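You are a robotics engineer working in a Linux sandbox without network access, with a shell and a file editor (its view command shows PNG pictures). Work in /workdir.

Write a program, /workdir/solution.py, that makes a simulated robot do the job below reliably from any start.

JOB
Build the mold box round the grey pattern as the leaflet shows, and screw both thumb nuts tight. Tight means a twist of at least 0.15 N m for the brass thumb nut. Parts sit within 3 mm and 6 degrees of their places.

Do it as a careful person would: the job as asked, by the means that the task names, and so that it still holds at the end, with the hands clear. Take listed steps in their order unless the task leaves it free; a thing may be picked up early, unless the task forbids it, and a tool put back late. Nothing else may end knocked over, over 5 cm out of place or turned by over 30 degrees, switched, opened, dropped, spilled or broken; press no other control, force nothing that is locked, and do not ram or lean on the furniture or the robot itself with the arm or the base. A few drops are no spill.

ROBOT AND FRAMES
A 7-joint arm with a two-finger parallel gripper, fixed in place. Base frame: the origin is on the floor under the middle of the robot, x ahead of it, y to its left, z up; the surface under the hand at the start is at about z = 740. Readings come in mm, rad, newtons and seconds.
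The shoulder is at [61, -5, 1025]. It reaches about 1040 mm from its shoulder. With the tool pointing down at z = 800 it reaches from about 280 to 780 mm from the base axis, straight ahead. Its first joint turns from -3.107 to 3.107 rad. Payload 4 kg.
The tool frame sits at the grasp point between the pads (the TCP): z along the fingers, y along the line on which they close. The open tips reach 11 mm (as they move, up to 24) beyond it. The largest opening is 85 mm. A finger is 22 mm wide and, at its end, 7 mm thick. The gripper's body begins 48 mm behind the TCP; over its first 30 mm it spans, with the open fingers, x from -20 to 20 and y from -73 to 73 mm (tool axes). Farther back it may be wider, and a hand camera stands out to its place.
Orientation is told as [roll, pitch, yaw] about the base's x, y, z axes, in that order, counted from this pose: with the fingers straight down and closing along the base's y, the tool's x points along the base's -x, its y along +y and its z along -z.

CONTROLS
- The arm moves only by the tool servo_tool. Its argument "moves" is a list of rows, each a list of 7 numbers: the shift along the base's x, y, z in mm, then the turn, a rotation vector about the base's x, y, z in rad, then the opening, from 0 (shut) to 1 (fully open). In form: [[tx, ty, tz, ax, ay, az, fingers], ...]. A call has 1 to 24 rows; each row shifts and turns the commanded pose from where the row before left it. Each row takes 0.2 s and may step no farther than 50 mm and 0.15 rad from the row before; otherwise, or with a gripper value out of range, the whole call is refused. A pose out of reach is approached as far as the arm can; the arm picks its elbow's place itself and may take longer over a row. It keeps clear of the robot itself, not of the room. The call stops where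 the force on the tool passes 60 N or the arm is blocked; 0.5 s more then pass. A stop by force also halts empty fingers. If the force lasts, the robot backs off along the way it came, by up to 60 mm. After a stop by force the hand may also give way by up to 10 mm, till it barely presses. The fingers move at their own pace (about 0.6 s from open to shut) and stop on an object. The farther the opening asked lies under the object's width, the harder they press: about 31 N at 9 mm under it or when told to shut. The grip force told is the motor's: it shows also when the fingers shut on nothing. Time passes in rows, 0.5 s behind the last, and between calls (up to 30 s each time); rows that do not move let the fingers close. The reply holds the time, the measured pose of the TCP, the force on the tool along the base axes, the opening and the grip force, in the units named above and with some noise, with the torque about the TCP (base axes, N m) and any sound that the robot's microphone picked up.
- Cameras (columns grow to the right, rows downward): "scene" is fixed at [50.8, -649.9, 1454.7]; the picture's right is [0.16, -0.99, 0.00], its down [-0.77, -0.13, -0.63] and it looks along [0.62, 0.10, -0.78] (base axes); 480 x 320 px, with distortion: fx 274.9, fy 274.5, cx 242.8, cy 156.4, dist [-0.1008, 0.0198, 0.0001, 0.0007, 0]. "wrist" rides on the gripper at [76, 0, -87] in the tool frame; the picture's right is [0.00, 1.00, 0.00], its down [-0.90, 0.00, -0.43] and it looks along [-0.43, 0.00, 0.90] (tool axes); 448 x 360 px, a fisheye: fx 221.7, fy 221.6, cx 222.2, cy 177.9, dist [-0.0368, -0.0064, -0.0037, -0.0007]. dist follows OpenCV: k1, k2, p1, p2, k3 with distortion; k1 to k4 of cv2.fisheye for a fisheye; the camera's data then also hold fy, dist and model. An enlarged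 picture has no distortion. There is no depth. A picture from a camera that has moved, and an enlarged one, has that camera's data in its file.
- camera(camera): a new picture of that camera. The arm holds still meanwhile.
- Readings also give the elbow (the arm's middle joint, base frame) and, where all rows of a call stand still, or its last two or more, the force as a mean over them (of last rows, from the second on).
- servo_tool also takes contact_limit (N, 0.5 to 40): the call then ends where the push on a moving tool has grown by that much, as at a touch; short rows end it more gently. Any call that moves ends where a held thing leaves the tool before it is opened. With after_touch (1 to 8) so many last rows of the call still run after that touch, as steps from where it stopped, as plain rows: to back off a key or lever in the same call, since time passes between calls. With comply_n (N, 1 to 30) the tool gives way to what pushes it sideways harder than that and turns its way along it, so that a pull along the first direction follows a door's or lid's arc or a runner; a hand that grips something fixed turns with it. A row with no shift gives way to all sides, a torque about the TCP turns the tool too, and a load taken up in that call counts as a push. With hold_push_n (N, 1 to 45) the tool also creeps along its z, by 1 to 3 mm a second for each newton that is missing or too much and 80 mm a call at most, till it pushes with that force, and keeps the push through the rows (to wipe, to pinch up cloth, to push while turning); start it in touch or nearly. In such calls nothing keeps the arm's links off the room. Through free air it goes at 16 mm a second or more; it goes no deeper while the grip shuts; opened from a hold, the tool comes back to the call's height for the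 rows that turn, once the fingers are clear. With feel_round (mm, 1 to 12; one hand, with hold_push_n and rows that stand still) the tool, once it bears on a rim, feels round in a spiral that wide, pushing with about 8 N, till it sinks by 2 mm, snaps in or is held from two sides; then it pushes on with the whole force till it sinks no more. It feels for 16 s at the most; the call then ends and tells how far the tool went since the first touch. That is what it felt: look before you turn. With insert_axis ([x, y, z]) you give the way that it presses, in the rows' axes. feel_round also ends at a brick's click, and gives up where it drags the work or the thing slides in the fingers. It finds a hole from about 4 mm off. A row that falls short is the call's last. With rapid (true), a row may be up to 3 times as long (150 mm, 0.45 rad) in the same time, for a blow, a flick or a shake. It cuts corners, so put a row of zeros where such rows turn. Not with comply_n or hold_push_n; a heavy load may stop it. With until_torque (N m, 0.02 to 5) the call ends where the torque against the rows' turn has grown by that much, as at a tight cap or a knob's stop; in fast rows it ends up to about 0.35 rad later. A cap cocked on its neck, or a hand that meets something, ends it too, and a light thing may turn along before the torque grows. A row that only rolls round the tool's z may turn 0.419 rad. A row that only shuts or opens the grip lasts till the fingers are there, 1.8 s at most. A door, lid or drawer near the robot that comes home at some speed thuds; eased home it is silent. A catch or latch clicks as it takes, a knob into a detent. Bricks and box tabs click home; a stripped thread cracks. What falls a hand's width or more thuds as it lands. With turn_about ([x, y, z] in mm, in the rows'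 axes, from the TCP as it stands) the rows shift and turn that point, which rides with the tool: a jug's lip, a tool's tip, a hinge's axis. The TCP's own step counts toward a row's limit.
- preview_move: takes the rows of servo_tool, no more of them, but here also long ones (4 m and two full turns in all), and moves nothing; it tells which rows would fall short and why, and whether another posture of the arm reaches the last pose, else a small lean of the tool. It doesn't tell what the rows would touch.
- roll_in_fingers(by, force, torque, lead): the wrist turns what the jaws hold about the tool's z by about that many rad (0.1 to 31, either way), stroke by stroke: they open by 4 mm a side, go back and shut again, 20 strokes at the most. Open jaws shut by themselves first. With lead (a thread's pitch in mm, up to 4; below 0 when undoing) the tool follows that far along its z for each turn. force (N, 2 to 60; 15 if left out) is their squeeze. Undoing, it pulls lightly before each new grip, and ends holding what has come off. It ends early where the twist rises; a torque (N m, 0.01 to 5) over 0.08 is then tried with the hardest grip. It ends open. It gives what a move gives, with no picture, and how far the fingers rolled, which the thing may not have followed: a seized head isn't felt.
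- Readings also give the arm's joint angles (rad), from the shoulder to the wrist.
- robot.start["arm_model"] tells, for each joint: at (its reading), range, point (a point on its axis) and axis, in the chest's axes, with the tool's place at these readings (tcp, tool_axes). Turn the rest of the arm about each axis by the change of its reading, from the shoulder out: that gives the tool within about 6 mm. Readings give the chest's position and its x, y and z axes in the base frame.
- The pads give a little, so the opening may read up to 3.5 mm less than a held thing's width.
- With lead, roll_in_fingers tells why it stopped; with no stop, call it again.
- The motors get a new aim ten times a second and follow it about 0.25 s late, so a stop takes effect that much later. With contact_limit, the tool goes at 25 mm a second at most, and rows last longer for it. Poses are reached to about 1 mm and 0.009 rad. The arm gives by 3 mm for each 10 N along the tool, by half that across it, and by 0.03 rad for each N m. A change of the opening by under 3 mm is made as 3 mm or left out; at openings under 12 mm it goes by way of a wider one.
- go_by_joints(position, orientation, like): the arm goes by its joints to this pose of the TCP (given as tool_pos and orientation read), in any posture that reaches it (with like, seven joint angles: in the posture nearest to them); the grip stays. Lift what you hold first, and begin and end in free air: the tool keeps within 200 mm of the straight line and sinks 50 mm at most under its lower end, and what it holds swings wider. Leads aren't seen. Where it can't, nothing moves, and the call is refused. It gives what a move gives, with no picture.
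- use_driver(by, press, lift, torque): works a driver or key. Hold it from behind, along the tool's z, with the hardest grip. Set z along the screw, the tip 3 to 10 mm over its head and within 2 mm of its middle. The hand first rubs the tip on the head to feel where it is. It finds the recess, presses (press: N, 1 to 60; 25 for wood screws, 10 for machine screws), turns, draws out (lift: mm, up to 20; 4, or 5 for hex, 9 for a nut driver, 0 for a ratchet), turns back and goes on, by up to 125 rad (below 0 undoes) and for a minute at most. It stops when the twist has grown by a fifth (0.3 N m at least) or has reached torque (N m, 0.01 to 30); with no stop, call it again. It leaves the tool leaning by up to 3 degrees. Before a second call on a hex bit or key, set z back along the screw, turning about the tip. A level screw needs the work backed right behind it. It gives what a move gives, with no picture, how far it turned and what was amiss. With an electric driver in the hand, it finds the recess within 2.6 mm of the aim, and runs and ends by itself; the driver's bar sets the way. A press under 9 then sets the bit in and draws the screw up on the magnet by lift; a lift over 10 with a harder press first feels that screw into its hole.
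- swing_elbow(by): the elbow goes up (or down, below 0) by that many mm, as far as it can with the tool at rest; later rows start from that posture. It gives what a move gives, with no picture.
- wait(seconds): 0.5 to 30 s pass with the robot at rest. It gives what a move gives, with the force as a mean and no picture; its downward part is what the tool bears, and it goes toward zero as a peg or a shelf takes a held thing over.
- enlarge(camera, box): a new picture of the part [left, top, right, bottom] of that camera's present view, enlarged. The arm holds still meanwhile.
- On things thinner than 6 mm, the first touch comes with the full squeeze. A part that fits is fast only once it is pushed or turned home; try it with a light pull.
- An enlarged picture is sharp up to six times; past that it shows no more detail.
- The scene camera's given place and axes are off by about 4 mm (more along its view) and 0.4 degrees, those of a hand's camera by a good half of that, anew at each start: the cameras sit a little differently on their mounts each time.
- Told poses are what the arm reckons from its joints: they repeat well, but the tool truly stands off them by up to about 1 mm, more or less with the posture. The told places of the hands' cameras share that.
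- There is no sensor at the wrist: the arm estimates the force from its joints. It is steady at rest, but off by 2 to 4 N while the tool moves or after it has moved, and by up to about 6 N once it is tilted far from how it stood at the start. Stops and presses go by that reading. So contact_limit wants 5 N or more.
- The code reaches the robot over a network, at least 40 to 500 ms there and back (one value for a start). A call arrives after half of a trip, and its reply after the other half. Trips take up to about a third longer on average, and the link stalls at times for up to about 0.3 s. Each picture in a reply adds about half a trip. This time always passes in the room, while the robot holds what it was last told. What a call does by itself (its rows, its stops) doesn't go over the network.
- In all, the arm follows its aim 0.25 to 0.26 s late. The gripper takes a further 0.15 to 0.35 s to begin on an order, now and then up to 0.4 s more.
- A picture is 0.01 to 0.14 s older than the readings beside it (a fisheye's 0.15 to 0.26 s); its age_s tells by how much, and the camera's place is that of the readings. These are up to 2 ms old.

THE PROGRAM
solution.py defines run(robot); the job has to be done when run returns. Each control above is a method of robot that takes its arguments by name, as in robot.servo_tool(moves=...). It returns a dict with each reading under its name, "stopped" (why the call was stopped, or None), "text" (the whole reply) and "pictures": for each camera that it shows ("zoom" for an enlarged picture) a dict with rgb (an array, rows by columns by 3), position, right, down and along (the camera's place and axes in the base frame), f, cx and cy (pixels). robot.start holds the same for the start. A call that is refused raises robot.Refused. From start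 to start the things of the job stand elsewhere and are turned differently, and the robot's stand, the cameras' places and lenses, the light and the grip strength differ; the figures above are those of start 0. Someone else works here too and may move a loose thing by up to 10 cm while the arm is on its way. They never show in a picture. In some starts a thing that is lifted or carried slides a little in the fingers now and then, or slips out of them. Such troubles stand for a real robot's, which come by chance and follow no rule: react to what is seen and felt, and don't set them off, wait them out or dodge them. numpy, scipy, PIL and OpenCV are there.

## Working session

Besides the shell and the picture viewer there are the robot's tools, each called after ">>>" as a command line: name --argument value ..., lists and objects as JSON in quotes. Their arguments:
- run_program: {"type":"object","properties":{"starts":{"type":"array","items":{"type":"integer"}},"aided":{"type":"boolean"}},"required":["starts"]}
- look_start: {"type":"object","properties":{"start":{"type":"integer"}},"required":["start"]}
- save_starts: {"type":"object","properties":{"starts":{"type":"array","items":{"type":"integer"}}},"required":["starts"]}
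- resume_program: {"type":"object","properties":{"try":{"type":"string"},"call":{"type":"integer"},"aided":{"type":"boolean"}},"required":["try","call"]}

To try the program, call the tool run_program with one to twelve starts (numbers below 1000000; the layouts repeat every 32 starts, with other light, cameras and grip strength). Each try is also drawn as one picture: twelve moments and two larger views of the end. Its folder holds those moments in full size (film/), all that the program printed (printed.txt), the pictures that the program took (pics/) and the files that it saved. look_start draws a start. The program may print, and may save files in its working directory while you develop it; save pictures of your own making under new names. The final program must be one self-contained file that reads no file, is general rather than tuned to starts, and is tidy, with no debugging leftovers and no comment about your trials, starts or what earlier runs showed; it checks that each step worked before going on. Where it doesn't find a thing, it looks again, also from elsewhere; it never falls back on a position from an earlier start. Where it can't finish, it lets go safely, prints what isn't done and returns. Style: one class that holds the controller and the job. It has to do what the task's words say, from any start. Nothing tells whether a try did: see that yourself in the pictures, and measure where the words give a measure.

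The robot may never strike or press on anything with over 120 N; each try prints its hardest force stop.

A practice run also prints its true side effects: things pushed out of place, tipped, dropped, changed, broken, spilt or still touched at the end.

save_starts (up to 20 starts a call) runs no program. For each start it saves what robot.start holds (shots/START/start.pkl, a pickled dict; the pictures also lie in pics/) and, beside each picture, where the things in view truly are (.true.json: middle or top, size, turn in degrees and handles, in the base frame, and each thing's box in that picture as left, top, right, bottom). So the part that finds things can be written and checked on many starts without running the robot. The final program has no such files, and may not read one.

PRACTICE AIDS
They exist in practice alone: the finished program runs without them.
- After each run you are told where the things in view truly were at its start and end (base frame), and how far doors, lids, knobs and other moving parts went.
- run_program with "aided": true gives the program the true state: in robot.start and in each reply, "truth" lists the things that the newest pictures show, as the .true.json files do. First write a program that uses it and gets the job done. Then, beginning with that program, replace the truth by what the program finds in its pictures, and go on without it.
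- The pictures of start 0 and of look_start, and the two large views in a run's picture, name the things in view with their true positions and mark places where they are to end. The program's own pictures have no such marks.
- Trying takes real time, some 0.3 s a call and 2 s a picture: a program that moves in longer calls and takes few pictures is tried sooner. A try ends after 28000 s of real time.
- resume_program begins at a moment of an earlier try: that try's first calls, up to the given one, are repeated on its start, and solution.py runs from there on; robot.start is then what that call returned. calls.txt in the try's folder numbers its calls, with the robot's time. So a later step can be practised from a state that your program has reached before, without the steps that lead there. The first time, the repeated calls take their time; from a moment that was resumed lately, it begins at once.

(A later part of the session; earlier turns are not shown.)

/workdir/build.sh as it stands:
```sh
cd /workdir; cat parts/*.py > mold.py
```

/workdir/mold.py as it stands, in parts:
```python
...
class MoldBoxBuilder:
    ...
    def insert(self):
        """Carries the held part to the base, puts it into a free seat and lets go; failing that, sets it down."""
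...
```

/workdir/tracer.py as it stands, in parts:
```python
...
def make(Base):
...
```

```bash
cd /workdir; cat parts/40_grip.py
```

```text
    # ------------------------------------------------------------------ planning grips

    def seat(self, name, number):
        """A part's place in the base's frame."""
        *point, heading = PARTS[name]["seats"][number]
        return self.pose(point, self.turn(UP * heading))

    def posture_cost(self, tool):
        """How awkward a tool pose is for the arm; infinite where it cannot be had."""
        lean = np.arccos(np.clip(-tool[2, 2], -1, 1))
        off = abs(self.roll(tool) - np.pi)
        wrist = np.linalg.norm((tool[:3, 3] - self.hand_length * tool[:3, 2] - self.shoulder)[:2])
        if lean > 1.0 or self.stretch(tool) > -4.5 or off > (2.7 if lean < 0.3 else 1.9) or wrist < 230:
            return np.inf
        return 0.5 * lean + 0.02 * off ** 2 + 0.01 * max(0, self.stretch(tool) + 30) * min(lean, 0.3) + 0.003 * max(0, 330 - wrist)

    def crowding(self, tool, width, things, floor, rises=(0,)):
        """What it costs to have the hand this near to things; infinite where it would touch one or the floor."""
        hand = self.hand(width)
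        if self.carried(tool, hand["corners"])[:, 2].min() < floor + 0.5:
            return np.inf
        gap = min(self.gap(hand, self.shifted(tool, UP * rise), things) for rise in rises)
        return np.inf if gap < 1.0 else 0.06 * max(0, 5 - gap)

    def placing(self, name, grip):
        """The cost, number and pose on the base of the best free seat for a part that is held like this."""
        folds = self.shapes[name]["folds"] or 24
        ways = []
        for number, k in product(self.missing(name), range(folds)):
            seat = self.seat(name, number) @ self.nudge([0, 0, 0, 0, 0, k * TURN / folds])
            tool = self.base @ seat @ np.linalg.inv(grip)
            cost = max(self.posture_cost(tool), self.posture_cost(self.shifted(tool, UP * (PARTS[name]["entry"] + 4))))
            taken = any(np.linalg.norm((self.base @ seat - other)[:2, 3]) < 8 for other in self.loose[name][:1])
            ways.append((cost + 0.5 * (name == "pattern" and k % 3 > 0) + 2 * taken, number, seat, tool))
        best = (np.inf, None, None)
        for cost, number, seat, tool in sorted(ways, key=lambda way: way[0]):
            if cost >= best[0]:
                break
            cost += self.crowding(tool, PARTS[name]["width"] + 8, self.fixed_things(), self.table + BOARD, (0, 20))
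            best = min(best, (cost, number, seat), key=lambda way: way[0])
        return best

    def symmetries(self, name):
        folds = self.shapes[name]["folds"] or 24
        return [self.turn(UP * k * TURN / folds) for k in range(folds)]

    def lies(self, name, grip, width, drop=8):
        """The ways to set down a part held like this, the best first: cost, its upward direction and its height."""
        if name not in self.ups:
            self.ups[name] = np.unique([[0, 0, 0, 1]] + [
                [turns, *(axes @ self.unit(np.array(up, float))).round(6) + 0.0]
                for up, turns in PARTS[name]["lies"].items() for axes in self.symmetries(name)], axis=0)
        turns, ups = self.ups[name][:, 0], self.ups[name][:, 1:]
        rises = ups @ grip[:3, :3].T
        hand = (self.hand(width + 9)["corners"] + [0, 0, self.tip(width) - self.tip(width + 9)] - grip[:3, 3]) @ rises.T
        heights = -(self.shapes[name]["corners"] @ ups.T).min(0)
        drops = np.maximum(0.4 - hand.min(0) - heights, 0)
        costs = 3 * turns + np.arccos(np.clip(-rises[:, 2], -1, 1)) + abs(rises[:, 1]) + 1.5 * drops
        return [(costs[k], ups[k], heights[k] + drops[k]) for k in np.argsort(costs)
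                if drops[k] < drop and rises[k, 2] < -0.5]

    def pinches(self, name, pose):
        """The tool's axes, in a part's own frame, with which it may be gripped; its width; the slant, or None across."""
        part, folds = PARTS[name], self.shapes[name]["folds"]
        plain = pose[2, 2] > 0.995 and (folds or self.stretch(self.upright(pose[:3, 3] + UP * 25, np.pi)) < -20)
        lines = [((0, 0, 0), part["width"])] + ([part["across"]] if "across" in part and not plain else [])
        for (line, width), axes, slant, flip in product(lines, self.symmetries(name)[:(folds or 24) // 2],
                                                        np.arange(-19, 21) * TURN / 40, (0, np.pi)):
            own = axes @ self.turn(line) @ self.turn([0, slant, 0]) @ DOWN @ self.turn(UP * flip)
            if (slant == 0 or not plain) and pose[2, :3] @ own[:, 2] < -0.54:
                yield own, width, (abs(slant) if width == part["width"] else None)

    def grips(self, name, pose, floor):
        """Ways to take a part as it lies: cost, tool pose, width, and whether it can be put in from that grip."""
        part, folds = PARTS[name], self.shapes[name]["folds"]
        for own, width, slant in self.pinches(name, pose):
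            waist = self.carried(pose, np.array(part["waist"]) * (np.clip(-3 * own[:, 2], -1, 1) if folds else 1))
            square, back = pose[:3, :3] @ own, UP * self.tip(width)
            ends = (22, -22, 40, -40) * bool(folds == 2 and abs(own[0, 2]) < 0.01)
            for aside in part["asides"] if slant == 0 else (0, 4, -4, 7, -7, 10, -10, *ends):
                point = waist + square[:, 0] * aside
                for angle in np.arange(0, 0.36 if folds and slant == 0 else 0.001, 0.005):
                    axes = self.turn(self.unit(np.cross(point - self.shoulder, UP)) * angle) @ square
                    if self.stretch(self.pose(point - axes @ back, axes)) < (-14 if angle < 0.03 else -8):
                        break
                direct = (slant is not None and slant <= (0 if folds else 0.72) and abs(aside) < 40
                          and abs(square[:, 1] @ axes[:, 2]) < (0.13 if "wall" in name else 0.06))
                tool = self.pose(point - axes @ back, axes)
                cost = (self.posture_cost(tool) + 2 * angle + abs(aside) * (0.01 if slant == 0 else 0.03)
                        + 0.01 * abs(self.roll(tool) - np.pi - self.reply["joint angles"][6]))
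                low = self.carried(tool, self.hand(width)["corners"])[:, 2].min()
                skew = abs(square[:, 2] @ axes[:, 1]) * width / 2
                for rank, depth in enumerate(part["depths"] if slant == 0 else (7, 5, 3, 1)):
                    if cost < np.inf and low + axes[2, 2] * depth > floor + 0.5 and depth > skew - 1.5:
                        deep = self.shifted(tool, axes[:, 2] * depth)
                        lies = [(0.8 * slant - 3,)] if direct else self.lies(name, np.linalg.inv(deep) @ pose, width)
                        if lies:
                            yield cost + 0.08 * rank + 3 + lies[0][0], deep, width, direct

    def plan_grip(self, name, pose):
        """The best way to take a part: cost, tool pose, width, opening, and whether it can be put in from that grip."""
        things = self.obstacles(pose) + self.rack_under(name, pose)
        lowest = self.carried(pose, self.shapes[name]["corners"])[:, 2].min()
        floor = self.table + BOARD
        if lowest < floor - 3:
            floor, things = self.table, things + [("board", self.board)]
        floor = np.clip(lowest, floor - 0.7, floor + 0.7)
        best, previews = (np.inf,), {}
        for cost, tool, width, direct in sorted(self.grips(name, pose, floor), key=lambda way: way[0]):
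            if cost >= best[0]:
                break
            attitude = tool[:3, :3].round(3).tobytes()
            if not previews.get(attitude, True):
                continue
            crowd, opening = min((self.crowding(tool, width + room, things, floor) + extra, width + room)
                                 for room, extra in ((13, 0), (7, 0.1)))
            crowd += 1.5 * sum(max(np.array(self.apart(tool, other)) / (15, 0.25)) < 1 for other in self.spoilt)
            if cost + crowd >= best[0] or self.gap(self.hand(opening), tool, [(name, pose)]) < 0.5:
                continue
            if attitude not in previews:
                previews[attitude] = self.within_the_arms_means(tool)
            if previews[attitude]:
                later = self.placing(name, np.linalg.inv(tool) @ pose)[0] if direct else 0
                way = (cost + crowd + min(0.5 * later, 4), tool, width, opening, direct and later < np.inf)
                best = min(best, way, key=lambda way: way[0])
        return best

    def within_the_arms_means(self, tool):
        """Whether the robot itself holds that it can get to a pose that leans."""
        if tool[2, 2] < -0.94:
            return True
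        path = self.route(self.aim, tool, self.headroom())
        path = [self.aim] + path[::-(len(path) // 22 + 1)][::-1]
        return "every row is in reach" in self.robot.preview_move(moves=self.rows(path))["text"]

    # ------------------------------------------------------------------ picking up and setting down

    def check_held(self):
        """Raises if the part is no longer between the fingers."""
        if self.held and ("left the tool" in (self.reply["stopped"] or "") or self.width < 0.9 * self.gripped - 1.5):
            name, grip = self.held
            self.held = None
            place = self.at @ grip
            self.astray.add(name)
            self.loose[name].insert(0, self.shifted(place, UP * min(0, self.ground(place[:3, 3]) + 20 - place[2, 3])))
            raise RuntimeError(f"the {name} slipped out of the fingers")

    def backed(self, tool, distance):
        """A tool pose drawn back along its fingers."""
        return self.within_reach(self.shifted(tool, -tool[:3, 2] * distance), 4)

    def shifts(self, name, pose):
        """How a part may be shifted: the point that is pushed, the direction, how far, and its poses on the way."""
        middle, shares = pose[:3, 3], (0, 0.1, 0.3, 0.6, 1)
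        arm = 0.7 * self.shapes[name]["corners"][:, 0].max() * pose[:3, 0]
        for way, far in product(self.ring(16, np.arctan2(pose[1, 0], pose[0, 0])), (22, 40, 80, 125)):
            if far > 40 and abs(way @ pose[:3, 0]) < 0.99:
                continue
            yield middle, way, far, [self.shifted(pose, way * far * share) for share in shares]
            for end in (arm, -arm) if self.shapes[name]["folds"] == 2 and abs(way @ pose[:3, 0]) < 0.1 else ():
                pivot, angle = middle - 0.7 * end, np.cross(end, way)[2] * far / (1.7 * end @ end)
                yield middle + end, way, far, [self.pose(pivot, self.turn(UP * angle * share)) @ self.shifted(pose, -pivot)
                                               for share in shares]

    def strokes(self, name, pose, point, way):
        """Tool poses from which a part can be pushed like that: cost, pose, opening, and whether it presses on top."""
        long, central = self.shapes[name]["folds"] == 2, np.allclose(point, pose[:3, 3])
        for roll in np.arange(1.4, 5, 0.4) if central else ():
            yield 9, self.within_reach(self.upright(point + UP * (self.tip(0) + 2), roll)), 0, True
        corners = self.carried(pose, self.shapes[name]["corners"])
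        level = max(self.ground(point) + 1.5, corners[:, 2].max() - 8)
        slant = abs(way @ pose[:3, 0]) * long
        opening = (45 if slant < 0.1 else 14) * (long and central)
        for side in () if 0.1 < slant < 0.99 else (way, -way):
            axes = np.c_[side, np.cross(side, UP), -UP]
            for behind in np.arange(14, 45, 2) - ((corners - point) @ way).min():
                tips = np.r_[(point - way * behind)[:2], level]
                tool = self.pose(tips, axes)
                for _ in range(4):
                    tool = self.within_reach(self.pose(tips - tool[:3, 2] * self.tip(opening), axes))
                    tips[2] += level - self.carried(tool, self.hand(opening)["corners"])[:, 2].min()
                if self.gap(self.hand(opening), tool, [(name, pose)]) > 3.5:
                    yield slant, tool, opening, False
                    break

    def plan_stroke(self, name, pose):
        """The best way to shift a part to where it can be gripped: cost, its goal, the shift, and the stroke."""
        things = self.obstacles(pose) + [("board", self.board)] * bool(self.ground(pose[:3, 3]) == self.table)
        ways = []
        for point, way, far, steps in self.shifts(name, pose):
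            gaps = [self.gap(self.shapes[name], step, things, 40) for step in steps]
            if min(gaps) > min(gaps[0] - 0.5, 4):
                goal = self.loose[name][0] = self.settled(name, steps[-1]) if gaps[-1] > 3 else steps[-1]
                uneven = len({self.ground(corner) for corner in self.carried(goal, self.shapes[name]["corners"])}) > 1
                far_out = max(0, self.stretch(self.upright(goal[:3, 3] + UP * 24, np.pi)) + 15)
                cost = min(self.plan_grip(name, goal)[0], 20 + far_out / 5 - gaps[-1] / 10)
                ways.append((cost + far / 100 + 5 * uneven, goal, point, way, far))
        self.loose[name][0], best = pose, (np.inf,)
        for cost, goal, point, way, far in sorted(ways, key=lambda item: item[0]):
            for extra, tool, opening, on_top in self.strokes(name, pose, point, way) if cost < best[0] else ():
                extra += max(self.crowding(step, opening, things, self.table) + self.posture_cost(step)
                             for step in (self.shifted(tool, way * (far + 4) * share) for share in (0, 0.5, 1)))
                best = min(best, (cost + extra, goal, way * far, tool, opening, on_top), key=lambda item: item[0])
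        return best

    def draw_out(self, name, pose):
        """Shifts a part that cannot be gripped as it lies into the open and into reach, with the fingertips."""
        cost, *stroke = self.plan_stroke(name, pose)
        if cost == np.inf:
            self.loose[name].append(self.loose[name].pop(0))
            raise RuntimeError(f"there is no room to grip the {name}")
        goal, shift, tool, opening, on_top = stroke
        height = np.ptp(self.carried(pose, self.shapes[name]["corners"])[:, 2]) + 6
        self.opening = opening / 85
        self.astray.add(name)
        self.travel(self.shifted(tool, UP * height))
        if self.feel(-UP * (height + 6 * on_top), step=1.5) != on_top:
            raise RuntimeError(f"the fingers did not get hold of the {name}")
        if on_top:
            self.follow(self.line(self.shifted(self.aim, shift), 3), hold_push_n=6)
        else:
            self.feel(shift + 4 * self.unit(shift), 12, 4)
        self.loose[name][0] = goal
        self.aim = self.at
        self.move(self.shifted(self.aim, UP * 2 - 3 * self.unit(shift)), 4, 0)
        self.move(self.shifted(self.aim, UP * 25), 8, 0)

    def pick(self, name, pose, views, tool, width, opening, direct):
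        """Takes a part and lifts it a little."""
        self.opening = opening / 85
        above = self.backed(tool, 42)
        self.travel(self.backed(tool, 42 if tool[2, 2] < -0.9 else 75))
        view = self.picture(self.carried(pose, self.shapes[name]["corners"]), 22)
        if self.fit([view], name, pose, [1, 1, 0.7, 0.02, 0.02, 0.02])[1] < 0.35:
            raise RuntimeError(f"the {name} is no longer where it was")
        shift = (self.fit(views + [view], name, pose, self.slack(name))[0] - pose)[:3, 3] * [1, 1, 0]
        pose, tool = self.shifted(pose, shift), self.shifted(tool, shift)
        self.move(self.shifted(above, shift), rest=0)
        near = self.backed(tool, 8)
        self.spoilt.append(tool)
        if not self.follow(self.line(near, 5) + self.line(tool, 2, start=near), contact_limit=8):
            if np.linalg.norm((self.at - tool)[:3, 3]) > 2.5:
                raise RuntimeError(f"the fingers met something on their way to the {name}")
            self.move(self.shifted(self.aim, UP * 1.2))
        elif not direct:
            wide, shut = (self.carried(tool, self.hand(w)["corners"])[:, 2].min() for w in (opening, width))
            if shut < self.ground(pose[:3, 3]) + 2.5:
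                felt = self.feel(UP * (shut - wide - 4.5), 6, 1)
                self.move(self.shifted(self.aim, UP * (wide - shut + 0.3)) if felt else tool)
        self.fingers(0)
        if not -1.5 - 0.07 * width < self.width - width < 1.5:
            raise RuntimeError(f"the fingers did not close on the {name}")
        self.spoilt.pop()
        grip = np.linalg.inv(self.at) @ pose
        grip[1, 3] = (np.linalg.inv(tool) @ pose)[1, 3]
        if width == WALL["width"]:
            grip[:3, :3] = self.between(grip[:3, 1] * np.sign(grip[1, 1]), [0, 1, 0]) @ grip[:3, :3]
            grip[1, 3] = 0
        self.held, self.gripped, self.jolted = (name, grip), self.width, False
        self.loose[name].pop(0)
        self.fixtures += self.rack_under(name, pose)
        self.move(self.within_reach(self.shifted(self.aim, UP * 3), 3), 3, 0)

    def let_go(self):
        """Opens the fingers a little and draws them back; the part is noted where it is left."""
        name, grip = self.held
        self.held = None
        self.note(name, self.at @ grip)
        self.fingers(self.gripped + 9.5)
        self.move(self.backed(self.aim, 22), 8, 0)

    def resting_places(self, name, grip):
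        """Poses on the table or board at which a held part may be set down, the best first."""
        now = self.at @ grip
        spots = now[:3, 3] + np.c_[np.indices((31, 31)).T.reshape(-1, 2) - 15, np.zeros(961)] * 20
        x, y, _ = abs((spots - self.board[:3, 3]) @ self.board[:3, :3]).T
        radius = np.linalg.norm((spots - self.shoulder)[:, :2], axis=1)
        spots = spots[(x < 330) & (y < 290) & (radius > 430) & (radius < 725)]
        places = []
        for cost, up, height in self.lies(name, grip, self.gripped, 30)[:2]:
            level = self.between(now[:3, :3] @ up, UP) @ now[:3, :3]
            for spot, swing in product(spots, np.arange(-7, 9) * TURN / 16):
                place = self.pose([*spot[:2], self.ground(spot) + height], self.turn(UP * swing) @ level)
                places.append((cost + np.linalg.norm((spot - now[:3, 3])[:2]) / 300 + 0.05 * abs(swing)
                               + self.posture_cost(place @ np.linalg.inv(grip)), place))
        return [place for cost, place in sorted(places, key=lambda item: item[0]) if cost < np.inf]

    def choose_rest(self, name, grip):
        """A free place for the held part from which it can be taken well, or None."""
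        shape, things, tried = self.shapes[name], self.obstacles() + [("board", self.board)], []
        for place in self.resting_places(name, grip):
            tool, floor = place @ np.linalg.inv(grip), self.ground(place[:3, 3])
            around = self.carried(place, shape["corners"][::3])[:, None] * [1, 1, 0] + self.ring(4) * 12
            if (any(max(np.array(self.apart(place, other)) / (70, 0.6)) < 1 for _, other in tried)
                    or any(self.ground(point) != floor for point in around.reshape(-1, 3))
                    or self.gap(shape, place, things[:-1]) < 14
                    or self.crowding(self.shifted(tool, UP * 2), self.gripped + 13, things[:-1], floor) > 0
                    or self.gap(self.hand(self.gripped + 13), tool, things[-1:]) < 0.3):
                continue
            turns = self.ups[name][np.argmax(self.ups[name][:, 1:] @ place[2, :3]), 0]
            later = min(self.plan_grip(name, self.settled(name, place))[0], 50)
            tried.append((later if self.within_the_arms_means(tool) else np.inf, place))
            if tried[-1][0] < 1.5 + 3.5 * turns or len(tried) == 16:
                break
        cost, place = min(tried, key=lambda item: item[0], default=(np.inf, None))
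        return place if cost < np.inf else None

    def set_down(self):
        """Sets the held part down, as nearly upright as its grip allows."""
        name, grip = self.held
        place = self.choose_rest(name, grip)
        if place is None:
            raise RuntimeError(f"there is no room to set the {name} down")
        shape, things, tool = self.shapes[name], self.obstacles(), place @ np.linalg.inv(grip)
        low = self.line(self.shifted(tool, UP * 3), 6, 0.04)
        if all(self.carried(step @ grip, shape["corners"])[:, 2].min() > self.table + BOARD + 1.5 and min(
                self.gap(shape, step @ grip, things), self.gap(self.hand(self.width), step, things)) > 4 for step in low):
            self.move(low[-1], 6, 0)
        else:
            self.travel(self.within_reach(self.shifted(tool, UP * 25), 3),
                        self.table + 105 + np.linalg.norm(grip[:3, 3]) + shape["radius"])
            self.refit_grip()
            tool = place @ np.linalg.inv(self.held[1])
            self.move(self.within_reach(self.shifted(tool, UP * 15), 3), 5)
        self.feel(UP * (tool[2, 3] - 4 - self.aim[2, 3]), 5.5, 1.5)
        self.check_held()
        self.let_go()
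```

```bash
cd /workdir; cat parts/45_insert.py parts/50_job.py
```

```text
    # ------------------------------------------------------------------ putting a part in

    def refit_grip(self):
        """Measures how the part sits in the fingers, in which it may have slid down or, less likely, aside or round.

        Tells whether that is sure: a wall is seen edgewise, which shows little more than how far down it is."""
        name, grip = self.held
        view = self.picture(self.carried(self.at @ grip, self.shapes[name]["corners"]), 25)
        tool, pivot = view["tool"], self.pose([0, 0, self.tip(self.width) - 6])
        down = self.unit(-tool[2, :3] * [1, 0, 1])
        edgewise = self.gripped < 10
        unlikely = (0.12 if self.jolted else 0.3) if edgewise else 0.03
        fits = []
        for drop, x, pitch in product((0, 2.5, 5, 7.5, -4), (0, 3, -3, 7, -7), (0, 0.07, -0.07, 0.17, -0.17)):
            seed = tool @ pivot @ self.nudge([*(down * drop + [x, 0, 0]), 0, pitch, 0]) @ np.linalg.inv(pivot) @ grip
            plain = x == pitch == 0 and drop >= 0
            slack = [1.5, 0.5, 1.5, 0.015, 0.015, 0.01]
            if plain and edgewise:
                slack = [0.4, 0.3, 1.0 if drop else 0.15, 0.005, 0.005, 0.005]
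            pose, merit = self.fit([view], name, seed, slack, 1.5, tool[:3, :3])
            gap, angle = self.apart(pose, tool @ grip)
            fits.append((merit - 0.004 * gap - 0.3 * angle - (not plain) * unlikely, pose, plain))
        merit, pose, plain = max(fits, key=lambda item: item[0])
        if merit < 0.3:
            raise RuntimeError(f"the {name} is not seen to sit in the fingers as it should")
        self.held = (name, np.linalg.inv(tool) @ pose)
        return plain or not edgewise

    def over(self, seat, rise=0.0):
        """The tool's pose at which the held part stands that far over a seat."""
        return self.shifted(self.base @ seat @ np.linalg.inv(self.held[1]), UP * rise)

    def height_over(self, seat):
        return (self.at - self.over(seat))[2, 3]

    def lower(self, seat):
        """Lowers the held part by feel, feeling round where it stands on a rim. Tells whether it may be let go."""
        name = self.held[0]
        for attempt in range(3):
            if attempt:
                self.take(self.robot.servo_tool(moves=self.rows([self.aim] * 3), hold_push_n=10, feel_round=3,
                                                insert_axis=[0, 0, -1]))
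                self.aim = self.at
                self.check_held()
                if "wall" in name and self.refit_base():
                    self.move(self.over(seat, self.height_over(seat) + 1.2), 2)
            self.feel(-UP * max(self.height_over(seat) + 6, 3), 8)
            self.check_held()
            enough = 1.5 if name in self.balky and not attempt else PARTS[name]["free"]
            if self.height_over(seat) > enough:
                self.refit_grip()
            if self.height_over(seat) < enough:
                return True
            if "wall" in name and self.height_over(seat) > PARTS[name]["free"]:
                break
        return False

    def doubt(self, name):
        """Has the built-in parts of a kind looked at again."""
        for key in [key for key in self.built if key[0] == name]:
            self.loose[name].insert(0, self.base @ self.built.pop(key))

    def insert(self):
        """Carries the held part to the base, puts it into a free seat and lets go; failing that, sets it down."""
        name = self.held[0]
        entry, tried = PARTS[name]["entry"], []
        self.move(self.within_reach(self.shifted(self.aim, UP * 9), 3), 3, 0)
        for _ in range(3):
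            cost, _, seat = self.placing(name, self.held[1])
            if cost == np.inf:
                break
            self.travel(self.within_reach(self.over(seat, max(self.headroom() - self.over(seat)[2, 3], entry + 18)), 5))
            if not self.refit_grip():
                break
            if not self.refit_base():
                self.find_base(self.base[:3, 3])
                continue
            tried = [self.base @ seat]
            self.move(self.within_reach(self.over(seat, self.height_over(seat)), 5), rest=0)
            if not self.follow(self.line(self.over(seat, entry + 8), 5), 2, contact_limit=12):
                self.check_held()
                break
            if not self.refit_grip():
                break
            if not self.refit_base():
                continue
            self.align(self.over(seat, entry + 4.5))
            if self.lower(seat):
                self.let_go()
                self.doubt(name)
                return
            self.move(self.shifted(self.at, UP * (entry + 10 - self.height_over(seat))), 4, 0)
            if "wall" in name:
                break
        self.aim = self.at
        self.set_down()
        self.loose[name][:0] = tried
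        raise RuntimeError(f"the {name} does not go in as it is held")

    # ------------------------------------------------------------------ the job

    def seated(self, name, number, pose):
        """Whether a part at this pose sits properly in a seat."""
        off = np.linalg.inv(self.base @ self.seat(name, number)) @ pose
        rises = (self.carried(off, self.shapes[name]["corners"]) - self.shapes[name]["corners"])[:, 2]
        folds = self.shapes[name]["folds"]
        twist = abs(np.sin(folds / 2 * np.arctan2(off[1, 0], off[0, 0])) * 2 / max(folds, 1))
        return (np.linalg.norm(off[:2, 3]) < 2.2 and rises.max() < 2.4 and rises.min() > -3 - THREAD * (name == "nut")
                and off[2, 2] > np.cos(0.08) and twist < 0.08)

    def build_in(self, name):
        """Takes one part of a kind a step on: turns it upright, puts it in, or sees that it sits."""
        pose, views = self.find(name)
        for number in self.missing(name):
            if self.seated(name, number, pose):
                self.built[name, number] = np.linalg.inv(self.base) @ self.loose[name].pop(0)
                return
        if self.over_base(pose[:3, 3]):
            self.balky.add(name)
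        if name == "pattern":
            pose = self.along_its_number(pose, views)
        cost, *way = self.plan_grip(name, pose)
        twins = self.loose[name][1:len(self.missing(name))]
        if cost > 3 and twins and not self.over_base(pose[:3, 3]) and self.plan_grip(name, twins[0])[0] < cost - 2:
            self.loose[name].insert(0, self.loose[name].pop(1))
        elif cost == np.inf:
            self.draw_out(name, pose)
        else:
            self.pick(name, pose, views, *way)
            try:
                self.insert() if way[3] else self.set_down()
            except RuntimeError:
                if self.built and not self.tight:
                    self.doubt(list(self.built)[-1][0])
                raise

    def tighten(self, number):
        """Screws a nut that sits on its stud down on the bar, till the twist has twice in a row been felt."""
        seat = self.seat("nut", number)
        lowest = seat[2, 3] - THREAD - 3.5 + self.tip(28)

        def goal(rise=0.0):
            height = max(self.built["nut", number][2, 3] - 4 + self.tip(28), lowest) + rise
            return self.upright(self.carried(self.base, np.r_[seat[:2, 3], height]), 4.45)

        self.opening = 38 / 85
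        self.travel(goal(30))
        if not self.refit_base():
            self.find_base(self.base[:3, 3])
            raise RuntimeError("the base is no longer where it was")
        self.align(goal(18))
        if self.feel(-UP * 18, 8):
            raise RuntimeError("the fingers met something on their way to the nut")
        twists = 0
        for spell in range(8):
            sunk = self.base[2, 3] + lowest - self.at[2, 3]
            if sunk > 1:
                self.move(self.shifted(self.aim, UP * sunk))
            self.take(self.robot.roll_in_fingers(by=31, force=15, torque=TWIST if spell < 5 else 0.2, lead=1))
            self.aim, self.opening = self.at, self.width / 85
            twists = twists + 1 if "rose to the torque" in self.reply["text"] else 0
            if twists == 2:
                break
        self.move(self.backed(self.aim, 25), 8, 0)
        self.built.pop(("nut", number))
        seen = self.examine("nut", self.base @ self.shifted(seat, -UP * THREAD))
        if not seen or not self.seated("nut", number, seen[0]):
            self.loose["nut"].insert(0, self.base @ seat)
            raise RuntimeError("the nut is not on its stud")
        self.built["nut", number] = np.linalg.inv(self.base) @ seen[0]
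        if twists < 2 or self.built["nut", number][2, 3] > seat[2, 3] - THREAD + 2.5:
            raise RuntimeError("the nut is not yet tight on the bar")
        self.tight.add(number)

    def undone(self):
        """What is left to do, in the leaflet's order: a description and a step toward it."""
        steps = [("find the base", self.calibrate)] * (not self.calibrated)
        steps += [("find the parts", lambda: self.survey(PARTS))] * (self.board is None)
        for name in PARTS:
            steps += [(f"put in {name} {k + 1}", partial(self.build_in, name)) for k in self.missing(name)]
            if name == "nut":
                steps += [(f"tighten nut {k + 1}", partial(self.tighten, k)) for k in range(2) if k not in self.tight]
        return steps

    def recover(self):
        """Frees the hand after something went wrong: what it holds is set down."""
        self.aim = self.at
        self.check_held()
        if self.held:
            self.set_down()
        else:
            self.fingers(max(self.width + 9, 20))
            self.follow(self.line(self.backed(self.aim, 30), 10))

    def withdraw(self):
        """Takes the hand up and away from the work; what it still holds is first lowered till it rests."""
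        self.aim = self.at
        if self.held:
            self.feel(UP * (self.table - self.at[2, 3]), step=4)
            self.fingers(self.width + 12)
            self.held = None
        self.follow(self.line(self.backed(self.aim, 30), 10))
        self.follow(self.line(self.within_reach(self.shifted(self.aim, UP * 100))), 1)

    def run(self):
        """Works through the job; a step that goes wrong is begun again from a new look."""
        tries, troubled = Counter(), False
        while self.undone() and tries[self.undone()[0][0]] < TRIES:
            what, step = self.undone()[0]
            tries[what] += 1
            try:
                if troubled:
                    self.recover()
                troubled = False
                step()
            except (RuntimeError, self.robot.Refused) as trouble:
                print(f"While trying to {what}: {trouble}.")
                troubled = True
        self.withdraw()
        left = [what for what, _ in self.undone()]
        print("Not done: " + ", ".join(left) + "." if left else "The mold box is built and both nuts are tight.")


def run(robot):
    MoldBoxBuilder(robot).run()
```

```bash
cd /workdir; cat tracer.py faults.py fault_solution.py dev_solution.py lg.sh; ls runs | tail -20
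```

```text
"""dev only: logging subclass"""
import sys,time,pickle,copy,traceback,types; sys.path.insert(0,'/workdir')
import numpy as np, cv2
np.set_printoptions(precision=2,suppress=True,linewidth=220)
SKIP=('log','robot','shapes','hands','reply','ups','T')
def make(Base):
  class T(Base):
    def __init__(s,robot,resume=None):
        s.log=open('log.txt','w',buffering=1); s.nv=0; s.calls=0; s.T=robot.start.get('truth'); s.fits=[]
        outer=s
        if resume: D=pickle.load(open(resume,'rb'))
        class R:
            def __getattr__(_,k):
                if k=='start' and resume: return D['start']
                f=getattr(robot,k)
                if not callable(f) or k=='Refused': return f
                def g(**kw):
                    outer.calls+=1; r=f(**kw)
                    if k=='enlarge': outer.T=r.get('truth')
                    if k=='preview_move' and 'every row is in reach' in r['text']: pass
                    elif k=='servo_tool' and r.get('stopped') and 'feel_round' not in kw:
                        outer.p('  stop',r['stopped'][8:60] if 'as was asked' not in r['stopped'] else 'touch',r.get('tool_pos'),r.get('force'))
                    elif k not in('servo_tool','enlarge') or 'feel_round' in kw or 'out of reach' in r['text']:
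                        outer.p('  <%s>'%k,[l[:170] for l in r['text'].split('\n') if l and not l.startswith(('t:','force','ft_t','mean f','tool_pos','orient','joint','elbow','chest','grip_'))],r.get('tool_pos'))
                    return r
                return g
        super().__init__(R())
        pickle.dump(dict(start=s.robot.start),open('start.pkl','wb'))
        if resume:
            s.__dict__.update(D['state']); s.take(robot.start); s.calibrated=True; s.nv=0; s.calls=0
    def p(s,*a): print('%4d %4.0f'%(s.calls,getattr(s,'reply',{}).get('t',0)),*a,file=s.log)
    def ps(s,P):
        if P is None: return None
        return '%s t%.1f y%.1f'%(P[:3,3].round(1),np.degrees(np.arccos(np.clip(P[2,2],-1,1))),np.degrees(np.arctan2(P[1,0],P[0,0])))
    def err(s,n,P,axes=None):
        c=[t for t in s.T or [] if all(w in t['name'] for w in n.split())]
        if not c: return ''
        t=min(c,key=lambda t:np.linalg.norm(t['centre']-P[:3,3])); e=P[:3,3]-t['centre']+[0,0,24*(n=='base')]
        f=360/(s.shapes[n]['folds'] or 1e9)
        return 'ERR %s y%.1f tilt %s'%(e if axes is None else e@axes,(np.degrees(np.arctan2(P[1,0],P[0,0]))-t['yaw']+f/2)%f-f/2,t['tilt'])
    def picture(s,*a):
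        v=super().picture(*a); s.nv+=1; v['id']=s.nv
        pickle.dump(dict(view=dict(v,truth=s.T),state=s.state()),open('v%03d.pkl'%s.nv,'wb')); return v
    def state(s): return copy.deepcopy({k:getattr(s,k) for k in s.__dict__ if k not in SKIP})
    def snap(s,tag):
        pickle.dump(dict(state=s.state(),start=s.robot.start),open('state_%d_%s.pkl'%(s.calls,tag.replace(' ','_')),'wb'))
    def find_base(s,a): super().find_base(a); s.p('find_base',a.round(),s.ps(s.base))
    def calibrate(s): super().calibrate(); s.p('calibrated',s.ps(s.base),'table %.2f'%s.table,s.mount*[1,1,1,1e3,1e3,1e3],s.cast,s.err('base',s.base))
    def survey(s,*a): super().survey(*a); s.p('survey',{k:[P[:2,3].round().astype(int).tolist() for P in v[:3]] for k,v in s.loose.items()})
    def build_in(s,n): s.snap(n); s.p('=== build',n,time.strftime('%H:%M:%S')); super().build_in(n)
    def tighten(s,n): s.snap('tighten%d'%n); s.p('=== tighten',n); super().tighten(n)
    def examine(s,n,g):
        t=time.process_time(); r=super().examine(n,g); t='%.0fs'%(time.process_time()-t)
        if not r: s.p('examine FAILED',n,s.nv,g[:3,3].round(),'%.2f'%max(s.fits[-8:]),t)
        else: s.p('examine',n,[v['id'] for v in r[1]],'onbase '+s.ps(np.linalg.inv(s.base)@r[0]) if s.over_base(r[0][:3,3]) else s.ps(r[0]),'%.2f'%s.fit(r[1],n,r[0],[.01]*3+[1e-4]*3)[1],s.err(n,r[0]),t)
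        return r
    def plan_stroke(s,n,P):
        s.quiet=True; r=super().plan_stroke(n,P); s.quiet=False; s.p('stroke',r[0],*([s.ps(r[1]),r[2],s.ps(r[3]),r[4:]] if len(r)>1 else [])); return r
    def plan_grip(s,n,P):
        t=time.process_time(); r=super().plan_grip(n,P)
        if getattr(s,'quiet',0): return r
        if r[0]==np.inf: s.p('plan NONE',s.ps(P)); return r
        g=np.linalg.inv(r[1])@P
        s.p('plan %.2f'%r[0],s.ps(r[1]),'roll %.2f str %.0f'%(s.roll(r[1]),s.stretch(r[1])),r[2],r[3],bool(r[4]),'grip',s.ps(g),'%.1fs'%(time.process_time()-t)); return r
    def pick(s,*a): r=super().pick(*a); s.p('picked w',s.width,s.ps(s.held[1])); return r
    def fit(s,*a,**k): r=super().fit(*a,**k); s.fits.append(r[1]); del s.fits[:-130]; return r
    def refit_grip(s):
        try: return super().refit_grip()
        finally: s.p('grip',s.nv,s.held[1][:3,3],'ax',s.held[1][:2,2].round(3)*1000,'%.2f'%max(s.fits[-125:]),s.err(s.held[0],s.at@s.held[1],s.at[:3,:3]))
    def refit_base(s): r=super().refit_base(); s.p('base',s.nv,s.base[:2,3].round(2),'%.2f'%np.degrees(np.arctan2(s.base[1,0],s.base[0,0])),'%.2f'%max(s.fits[-3:]),s.err('base',s.base,s.at[:3,:3])); return r
    def align(s,g): c=s.calls; super().align(g); s.p('align',(s.calls-c)//2,(s.at-g)[:3,3],'%.1f mrad'%(1e3*s.apart(s.at,g)[1]),'roll %.2f str %.0f'%(s.roll(g),s.stretch(g)))
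    def lower(s,g): r=super().lower(g); s.p('lower',r,s.held[0],(s.at-s.over(g))[:3,3]); return r
    def choose_rest(s,*a): t=time.process_time(); r=super().choose_rest(*a); s.p('rest at',s.ps(r),'%.1fs'%(time.process_time()-t)); return r
    def draw_out(s,n,P): s.p('draw_out',n); super().draw_out(n,P); s.p('drawn to',s.ps(s.loose[n][0]))
    def recover(s): s.p('recover'); super().recover()
    def run(s):
        import mold
        mold.print=lambda *a:(s.p('!!!',*a),print(*a))
        try: super().run()
        except Exception: s.p('CRASH',traceback.format_exc()); print('CRASH')
  return T
"""dev only: drops parts on purpose"""
import numpy as np, zlib
from mold import *
def make(T,P,slide=0.15):
  class F(T):
    def __init__(s,*a):
        super().__init__(*a); s.rng=np.random.default_rng(zlib.crc32(s.robot.start['pictures']['wrist']['rgb'].tobytes())); s.todo={k for k,p in P.items() if s.rng.random()<p}; s.p('FAULTS',s.todo)
    def insert(s):
        n=s.held[0]; R=s.rng
        if n in s.todo and (len(s.missing(n))==1 or R.random()<.5):
            s.todo.discard(n)
            s.move(s.within_reach(s.shifted(s.aim,UP*12),3),4)
            for k in range(200):
                p=s.at[:3,3]+np.r_[R.uniform(-15,15,2),R.uniform(5,55)]; tilt=R.uniform(0,.3)
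                ax=s.at[:3,0]*R.choice([-1,1]) if n in('blue wall','orange wall','bar') else s.ring(1,R.uniform(0,7))[0]
                g=s.within_reach(s.pose(p,s.turn(ax*tilt)@s.at[:3,:3]))
                if s.posture_cost(g)<9 and s.gap(s.hand(60),g,s.obstacles())>6 and s.gap(s.shapes[n],g@s.held[1],s.obstacles())>4 and s.carried(g@s.held[1],s.shapes[n]['corners'])[:,2].min()>s.table+20: break
            else: return super().insert()
            s.follow(s.line(g,8),2); s.p('FAULT drop',n,s.ps(g)); s.fingers(s.width+16); s.follow(s.line(s.within_reach(s.shifted(s.aim,UP*50))),1); s.fingers(0); s.check_held()
        elif R.random()<slide:
            d=[R.choice([0,1])*R.uniform(-3,3),0,-R.uniform(2,6.5)]; s.held=(n,s.shifted(s.held[1],d)); s.p('FAULT slide',n,np.round(d,1))
        super().insert()
  return F
import sys; sys.path.insert(0,'/workdir')
import tracer, faults
from mold import *
def run(robot):
    faults.make(tracer.make(MoldBoxBuilder),{'pattern':.3,'blue wall':.7,'orange wall':.7,'bar':.5,'nut':.5,'cone':.5})(robot).run()
import sys; sys.path.insert(0,'/workdir')
from mold import MoldBoxBuilder
import tracer
def run(robot):
    tracer.make(MoldBoxBuilder)(robot).run()
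#!/bin/sh
# brief of logs: only the noteworthy lines
for f in "$@"; do echo "## $f"; grep -E " stroke |!!!|FAILED|CRASH|Error|rest at|draw|NONE|first touch|lower False|find_base|  stop [^t]|stop the|preview|False grip|swing" $f/log.txt | cut -c1-170; done
019_start32
019_start33
019_start34
019_start37
019_start41
019_start42
020_start34
020_start41
020_start9
021_start34
021_start41
022_start64
022_start65
022_start68
022_start69
022_start71
022_start72
022_start76
022_start77
023_start76
```

```bash
cd /workdir; cat parts/20_see.py parts/30_find.py | sed -n 250,362p
```

```text
            centre = (corner + span // 2)[None]
            here = self.onto(plan, centre, middle[2])[0]
            floors = {self.ground(here + aside) for aside in self.ring(4) * (span / scale / 2 + 20) * (count == 1)}
            floors = {min(floor, self.table + BOARD) for floor in floors} if name == "base" else floors
            ways = [(axes, floor - (shape["corners"] @ axes[2]).min()) for floor in floors for axes in attitudes]
            merits = []
            for axes, height in ways:
                pose = self.pose(self.onto(plan, centre, height)[0], axes)
                edges, skin = self.visible(plan, shape, pose), self.visible(plan, shape, pose, key="skin")
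                pixels, across = self.normals(plan, pose, edges[::len(edges) // 120 + 1])
                bins, weights = self.sorted_by_direction(across)
                inner = self.project(plan, self.carried(pose, skin[::len(skin) // 30 + 1, 0]))
                (u, v), (i, j) = (np.clip(p.round().astype(int) - span // 2, 0, len(like) - span).T
                                  for p in (pixels, inner))
                merits.append(np.tensordot(weights, windows[bins, v, u], 1) * (0.2 + 0.8 * windows[8, j, i].mean(0)))
            merits = np.array(merits, np.float32)
            best = merits.max(0)
            for v, u in np.argwhere((best == cv2.dilate(best, np.ones((5, 5)))) & (best > 0.2)):
                for k in np.argsort(-merits[:, v, u])[:3]:
                    point = self.onto(plan, (corner + [u, v])[None], ways[k][1])[0]
                    found.append((merits[k, v, u], self.pose(point, ways[k][0])))
        return sorted(found, key=lambda item: -item[0])

    def slack(self, name):
        """How far a thing at rest may be off a rough pose."""
        if name in ("nut", "cone", "pattern"):
            return [3, 3, 3, 0.12, 0.12, 0.08]
        return [3, 3, 3, 0.12, 0.05, 0.05] if name in self.astray else [3, 3, 0.7, 0.02, 0.01, 0.05]

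    def spot(self, view, name, middle, within, thorough=False):
        """The poses, fitted to one view, at which a thing may lie near a point, with their merits, the best first."""
        tried, found = [], []
        for _, pose in self.match(view, name, self.attitudes(name, thorough), middle, within):
            if len(tried) == 14:
                break
            if self.vacant(name, pose) and sum(np.linalg.norm(pose[:3, 3] - p) < 12 for p in tried) < 3 + 7 * thorough:
                tried.append(pose[:3, 3])
                found.append(self.fit([view], name, pose, self.slack(name)))
        return sorted(found, key=lambda item: -item[1])

    # ------------------------------------------------------------------ what stands where

    def fixed_things(self):
        """Name and pose of the base, what is built on it, and the racks."""
        if self.base is None:
            return []
        return [("base", self.base)] + [(name, self.base @ seat) for (name, _), seat in self.built.items()] + self.fixtures

    def rack_under(self, name, pose):
        """The rack in which a wall at this pose stands, as a list of one or none."""
        racked = "wall" in name and pose[2, 2] > 0.99 and abs(pose[2, 3] - self.table - BOARD - 22) < 4 and (
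            not self.racked or any(self.apart(pose, first)[0] < 12 for first in self.racked))
        return [("rack", self.shifted(pose, -UP * 19))] * bool(racked)

    def missing(self, name):
        """The numbers of the seats that still wait for such a part."""
        return [k for k in range(len(PARTS[name]["seats"])) if (name, k) not in self.built]

    def obstacles(self, but=None):
        """Name and pose of all that stands on the table, except the loose part at a pose."""
        things = self.fixed_things()
        for name, poses in self.loose.items():
            count = len(self.missing(name)) - bool(self.held and self.held[0] == name)
            for pose in poses[:count]:
                if but is None or np.linalg.norm((pose - but)[:2, 3]) > 18:
                    things += [(name, pose)] + self.rack_under(name, pose)
        return things + [("leaflet", self.leaflet())]

    def gap(self, shape, pose, things, least=15.0):
        """About how far a shape stands clear of things, if that is less than a given distance."""
        for name, place in things:
            for a, at_a, b, at_b in ((shape, pose, self.shapes[name], place), (self.shapes[name], place, shape, pose)):
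                local = self.carried(np.linalg.inv(at_b) @ at_a, a["edges"][:, 0])
                local = local[((local > b["corners"].min(0) - least) & (local < b["corners"].max(0) + least)).all(1)]
                for planes in b["hulls"] if len(local) else ():
                    least = min(least, (local @ planes[:, :3].T + planes[:, 3]).max(1).min())
        return least

    def vacant(self, name, pose):
        """Whether a loose thing can be at this pose: not inside the base or its built-in like, or behind the board."""
        if name not in PARTS or self.board is None:
            return True
        if (pose - self.leaflet())[:3, 3] @ self.leaflet()[:3, 1] > -15:
            return False
        if "wall" in name and self.over_base(pose[:3, 3]) and self.gap(self.shapes[name], pose, [("base", self.base)]) < -6.5:
            return False
        return not self.over_base(pose[:3, 3]) or pose[2, 3] > self.base[2, 3] + 1 and all(
            np.linalg.norm((pose - place)[:3, 3]) > 10 for other, place in self.fixed_things() if other == name)

    def near_roll(self, rolls):
        """Of these places of the last joint, the one that is soonest reached."""
        return min(rolls, key=lambda roll: abs(roll - np.pi - self.reply["joint angles"][6]))

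    def vivid_spot(self):
        """The place near the hand round which the first pictures show the most small blue and orange things."""
        grid = np.c_[(np.indices((240, 240)).T.reshape(-1, 2) - 120) * 7.0 + self.shoulder[:2],
                     np.full(240 * 240, self.table + 25)]
        reachable = (abs(np.linalg.norm((grid - self.shoulder)[:, :2], axis=1) - 590) < 150) & (
            np.linalg.norm((grid - self.at[:3, 3])[:, :2], axis=1) < 700)
        votes = 0
        for picture in self.robot.start["pictures"].values():
            view = dict(picture, eye=self.told(picture))
            light, ratios = self.chroma(view)
            ratios = ratios.astype(np.float32)
            odd = (ratios - cv2.GaussianBlur(ratios, (0, 0), 14)) * (light > 4.2)[..., None]
            vivid = np.dstack([odd.sum(2) < -0.45, odd.min(2) > 0.15]).astype(np.float32)
            ahead = self.unit(grid - view["eye"][:3, 3]) @ view["eye"][:3, 2] > 0.4
            pixels = np.where((ahead & reachable)[:, None], self.project(view, grid), -9).astype(np.float32)
            votes = votes + cv2.remap(vivid, pixels.reshape(240, 240, 2), None, cv2.INTER_LINEAR)
        votes = (cv2.GaussianBlur(votes, (0, 0), 26) + 1e-4).prod(2).ravel()
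        return grid[(votes * reachable).argmax()]

    def place_base(self, pose):
```

```bash
cd /workdir; sh build.sh; ls runs/022_start71/state* runs/022_start72/state* runs/022_start76/state* runs/022_start77/state* | xargs -n1 basename | tr '\n' ' '; cat > solution.py <<'E'
import sys; sys.path.insert(0,'/workdir')
import tracer
from mold import *
def run(robot):
    tracer.make(MoldBoxBuilder)(robot,'/workdir/runs/022_start71/state_137_blue_wall.pkl').run()
E
```

```text
state_102_blue_wall.pkl state_132_blue_wall.pkl state_137_blue_wall.pkl state_147_blue_wall.pkl state_166_blue_wall.pkl state_182_blue_wall.pkl state_198_blue_wall.pkl state_214_blue_wall.pkl state_230_blue_wall.pkl state_246_blue_wall.pkl state_25_pattern.pkl state_262_blue_wall.pkl state_278_blue_wall.pkl state_295_blue_wall.pkl state_311_blue_wall.pkl state_327_blue_wall.pkl state_343_blue_wall.pkl state_359_blue_wall.pkl state_375_blue_wall.pkl state_391_blue_wall.pkl state_407_blue_wall.pkl state_423_blue_wall.pkl state_42_pattern.pkl state_439_blue_wall.pkl state_71_pattern.pkl state_76_blue_wall.pkl state_93_pattern.pkl state_98_blue_wall.pkl state_120_blue_wall.pkl state_125_blue_wall.pkl state_142_blue_wall.pkl state_147_blue_wall.pkl state_168_blue_wall.pkl state_183_blue_wall.pkl state_202_blue_wall.pkl state_225_blue_wall.pkl state_241_blue_wall.pkl state_257_blue_wall.pkl state_25_pattern.pkl state_273_blue_wall.pkl state_289_blue_wall.pkl state_306_blue_wall.pkl state_322_blue_wall.pkl state_338_blue_wall.pkl state_354_blue_wall.pkl state_370_blue_wall.pkl state_386_blue_wall.pkl state_402_blue_wall.pkl state_418_blue_wall.pkl state_42_pattern.pkl state_434_blue_wall.pkl state_450_blue_wall.pkl state_56_pattern.pkl state_85_pattern.pkl state_90_blue_wall.pkl state_107_blue_wall.pkl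 state_118_blue_wall.pkl state_129_blue_wall.pkl state_140_blue_wall.pkl state_151_blue_wall.pkl state_162_blue_wall.pkl state_173_blue_wall.pkl state_184_blue_wall.pkl state_195_blue_wall.pkl state_206_blue_wall.pkl state_217_blue_wall.pkl state_229_blue_wall.pkl state_240_blue_wall.pkl state_251_blue_wall.pkl state_25_pattern.pkl state_262_blue_wall.pkl state_273_blue_wall.pkl state_284_blue_wall.pkl state_295_blue_wall.pkl state_42_pattern.pkl state_67_pattern.pkl state_72_blue_wall.pkl state_90_pattern.pkl state_95_blue_wall.pkl state_116_blue_wall.pkl state_121_blue_wall.pkl state_139_blue_wall.pkl state_155_blue_wall.pkl state_171_blue_wall.pkl state_187_blue_wall.pkl state_203_blue_wall.pkl state_217_blue_wall.pkl state_233_blue_wall.pkl state_249_blue_wall.pkl state_265_blue_wall.pkl state_26_pattern.pkl state_281_blue_wall.pkl state_297_blue_wall.pkl state_313_blue_wall.pkl state_329_blue_wall.pkl state_345_blue_wall.pkl state_362_blue_wall.pkl state_378_blue_wall.pkl state_394_blue_wall.pkl state_410_blue_wall.pkl state_426_blue_wall.pkl state_55_pattern.pkl state_60_blue_wall.pkl state_77_pattern.pkl state_82_blue_wall.pkl state_86_blue_wall.pkl 
```

>>> resume_program --try "022_start71" --call 137 --aided true

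```text
start 71: the program ran to its end; ended at 1202 s after 380 calls; force stops 0; side effects: none; picture: runs/024_start71/film.png
truly, at the start (base frame, mm): grooved mold base middle [395.0, -508.0, 789.0], turned -135.0 degrees; grey hexagon pattern middle [236.0, -375.0, 748.0], turned 71.0 degrees; blue mold wall middle [529.0, -373.0, 771.0], turned -135.0 degrees; orange mold wall middle [303.0, -635.0, 771.0], turned -45.0 degrees; blue mold wall middle [575.0, -419.0, 771.0], turned -135.0 degrees; orange mold wall middle [259.0, -679.0, 771.0], turned -45.0 degrees; black clamp bar middle [479.0, -578.0, 754.0], turned 32.0 degrees; white pouring cone middle [360.0, -312.0, 752.0], turned -56.0 degrees; brass thumb nut middle [448.0, -390.0, 756.0], turned 34.0 degrees; brass thumb nut middle [135.0, -561.0, 749.0], turned 55.0 degrees; small red hexagon middle [667.0, -129.0, 748.0], turned -135.0 degrees; brown kit box left front ear middle [765.0, -21.0, 741.0], turned to -0.0 degrees (shut 90.0, open 0.0); black packet middle [726.0, -197.0, 749.0], turned -132.0 degrees
truly, at the end (base frame, mm): grooved mold base middle [395.0, -508.0, 789.0], turned -135.0 degrees; grey hexagon pattern middle [396.0, -508.0, 769.0], turned 45.0 degrees; blue mold wall middle [422.0, -535.0, 783.0], turned 45.0 degrees; orange mold wall middle [366.0, -537.0, 783.0], turned -45.0 degrees; blue mold wall middle [368.0, -481.0, 783.0], turned 45.0 degrees; orange mold wall middle [425.0, -479.0, 783.0], turned -45.0 degrees; black clamp bar middle [395.0, -508.0, 810.0], turned -135.0 degrees; white pouring cone middle [395.0, -508.0, 821.0], turned 10.0 degrees; brass thumb nut middle [446.0, -457.0, 822.0], turned 77.0 degrees; brass thumb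 nut middle [344.0, -559.0, 822.0], turned 81.0 degrees; brown project board middle [416.0, -529.0, 750.0], turned -135.0 degrees; leaflet middle [586.0, -756.0, 873.0], turned -135.0 degrees
truly, parts that move: brown kit box left front ear turns from 90 (shut) to 0 (open) degrees: -0 at the start, -0 to -0 on the way, -0 at the end; brown kit box inner wall turns from 90 (shut) to 0 (open) degrees: -0 at the start, -0 to -0 on the way, -0 at the end; brown kit box wall top turns from 90 (shut) to 0 (open) degrees: -0 at the start, -0 to -0 on the way, -0 at the end
While trying to put in nut 1: the nut slipped out of the fingers.
The mold box is built and both nuts are tight.
```

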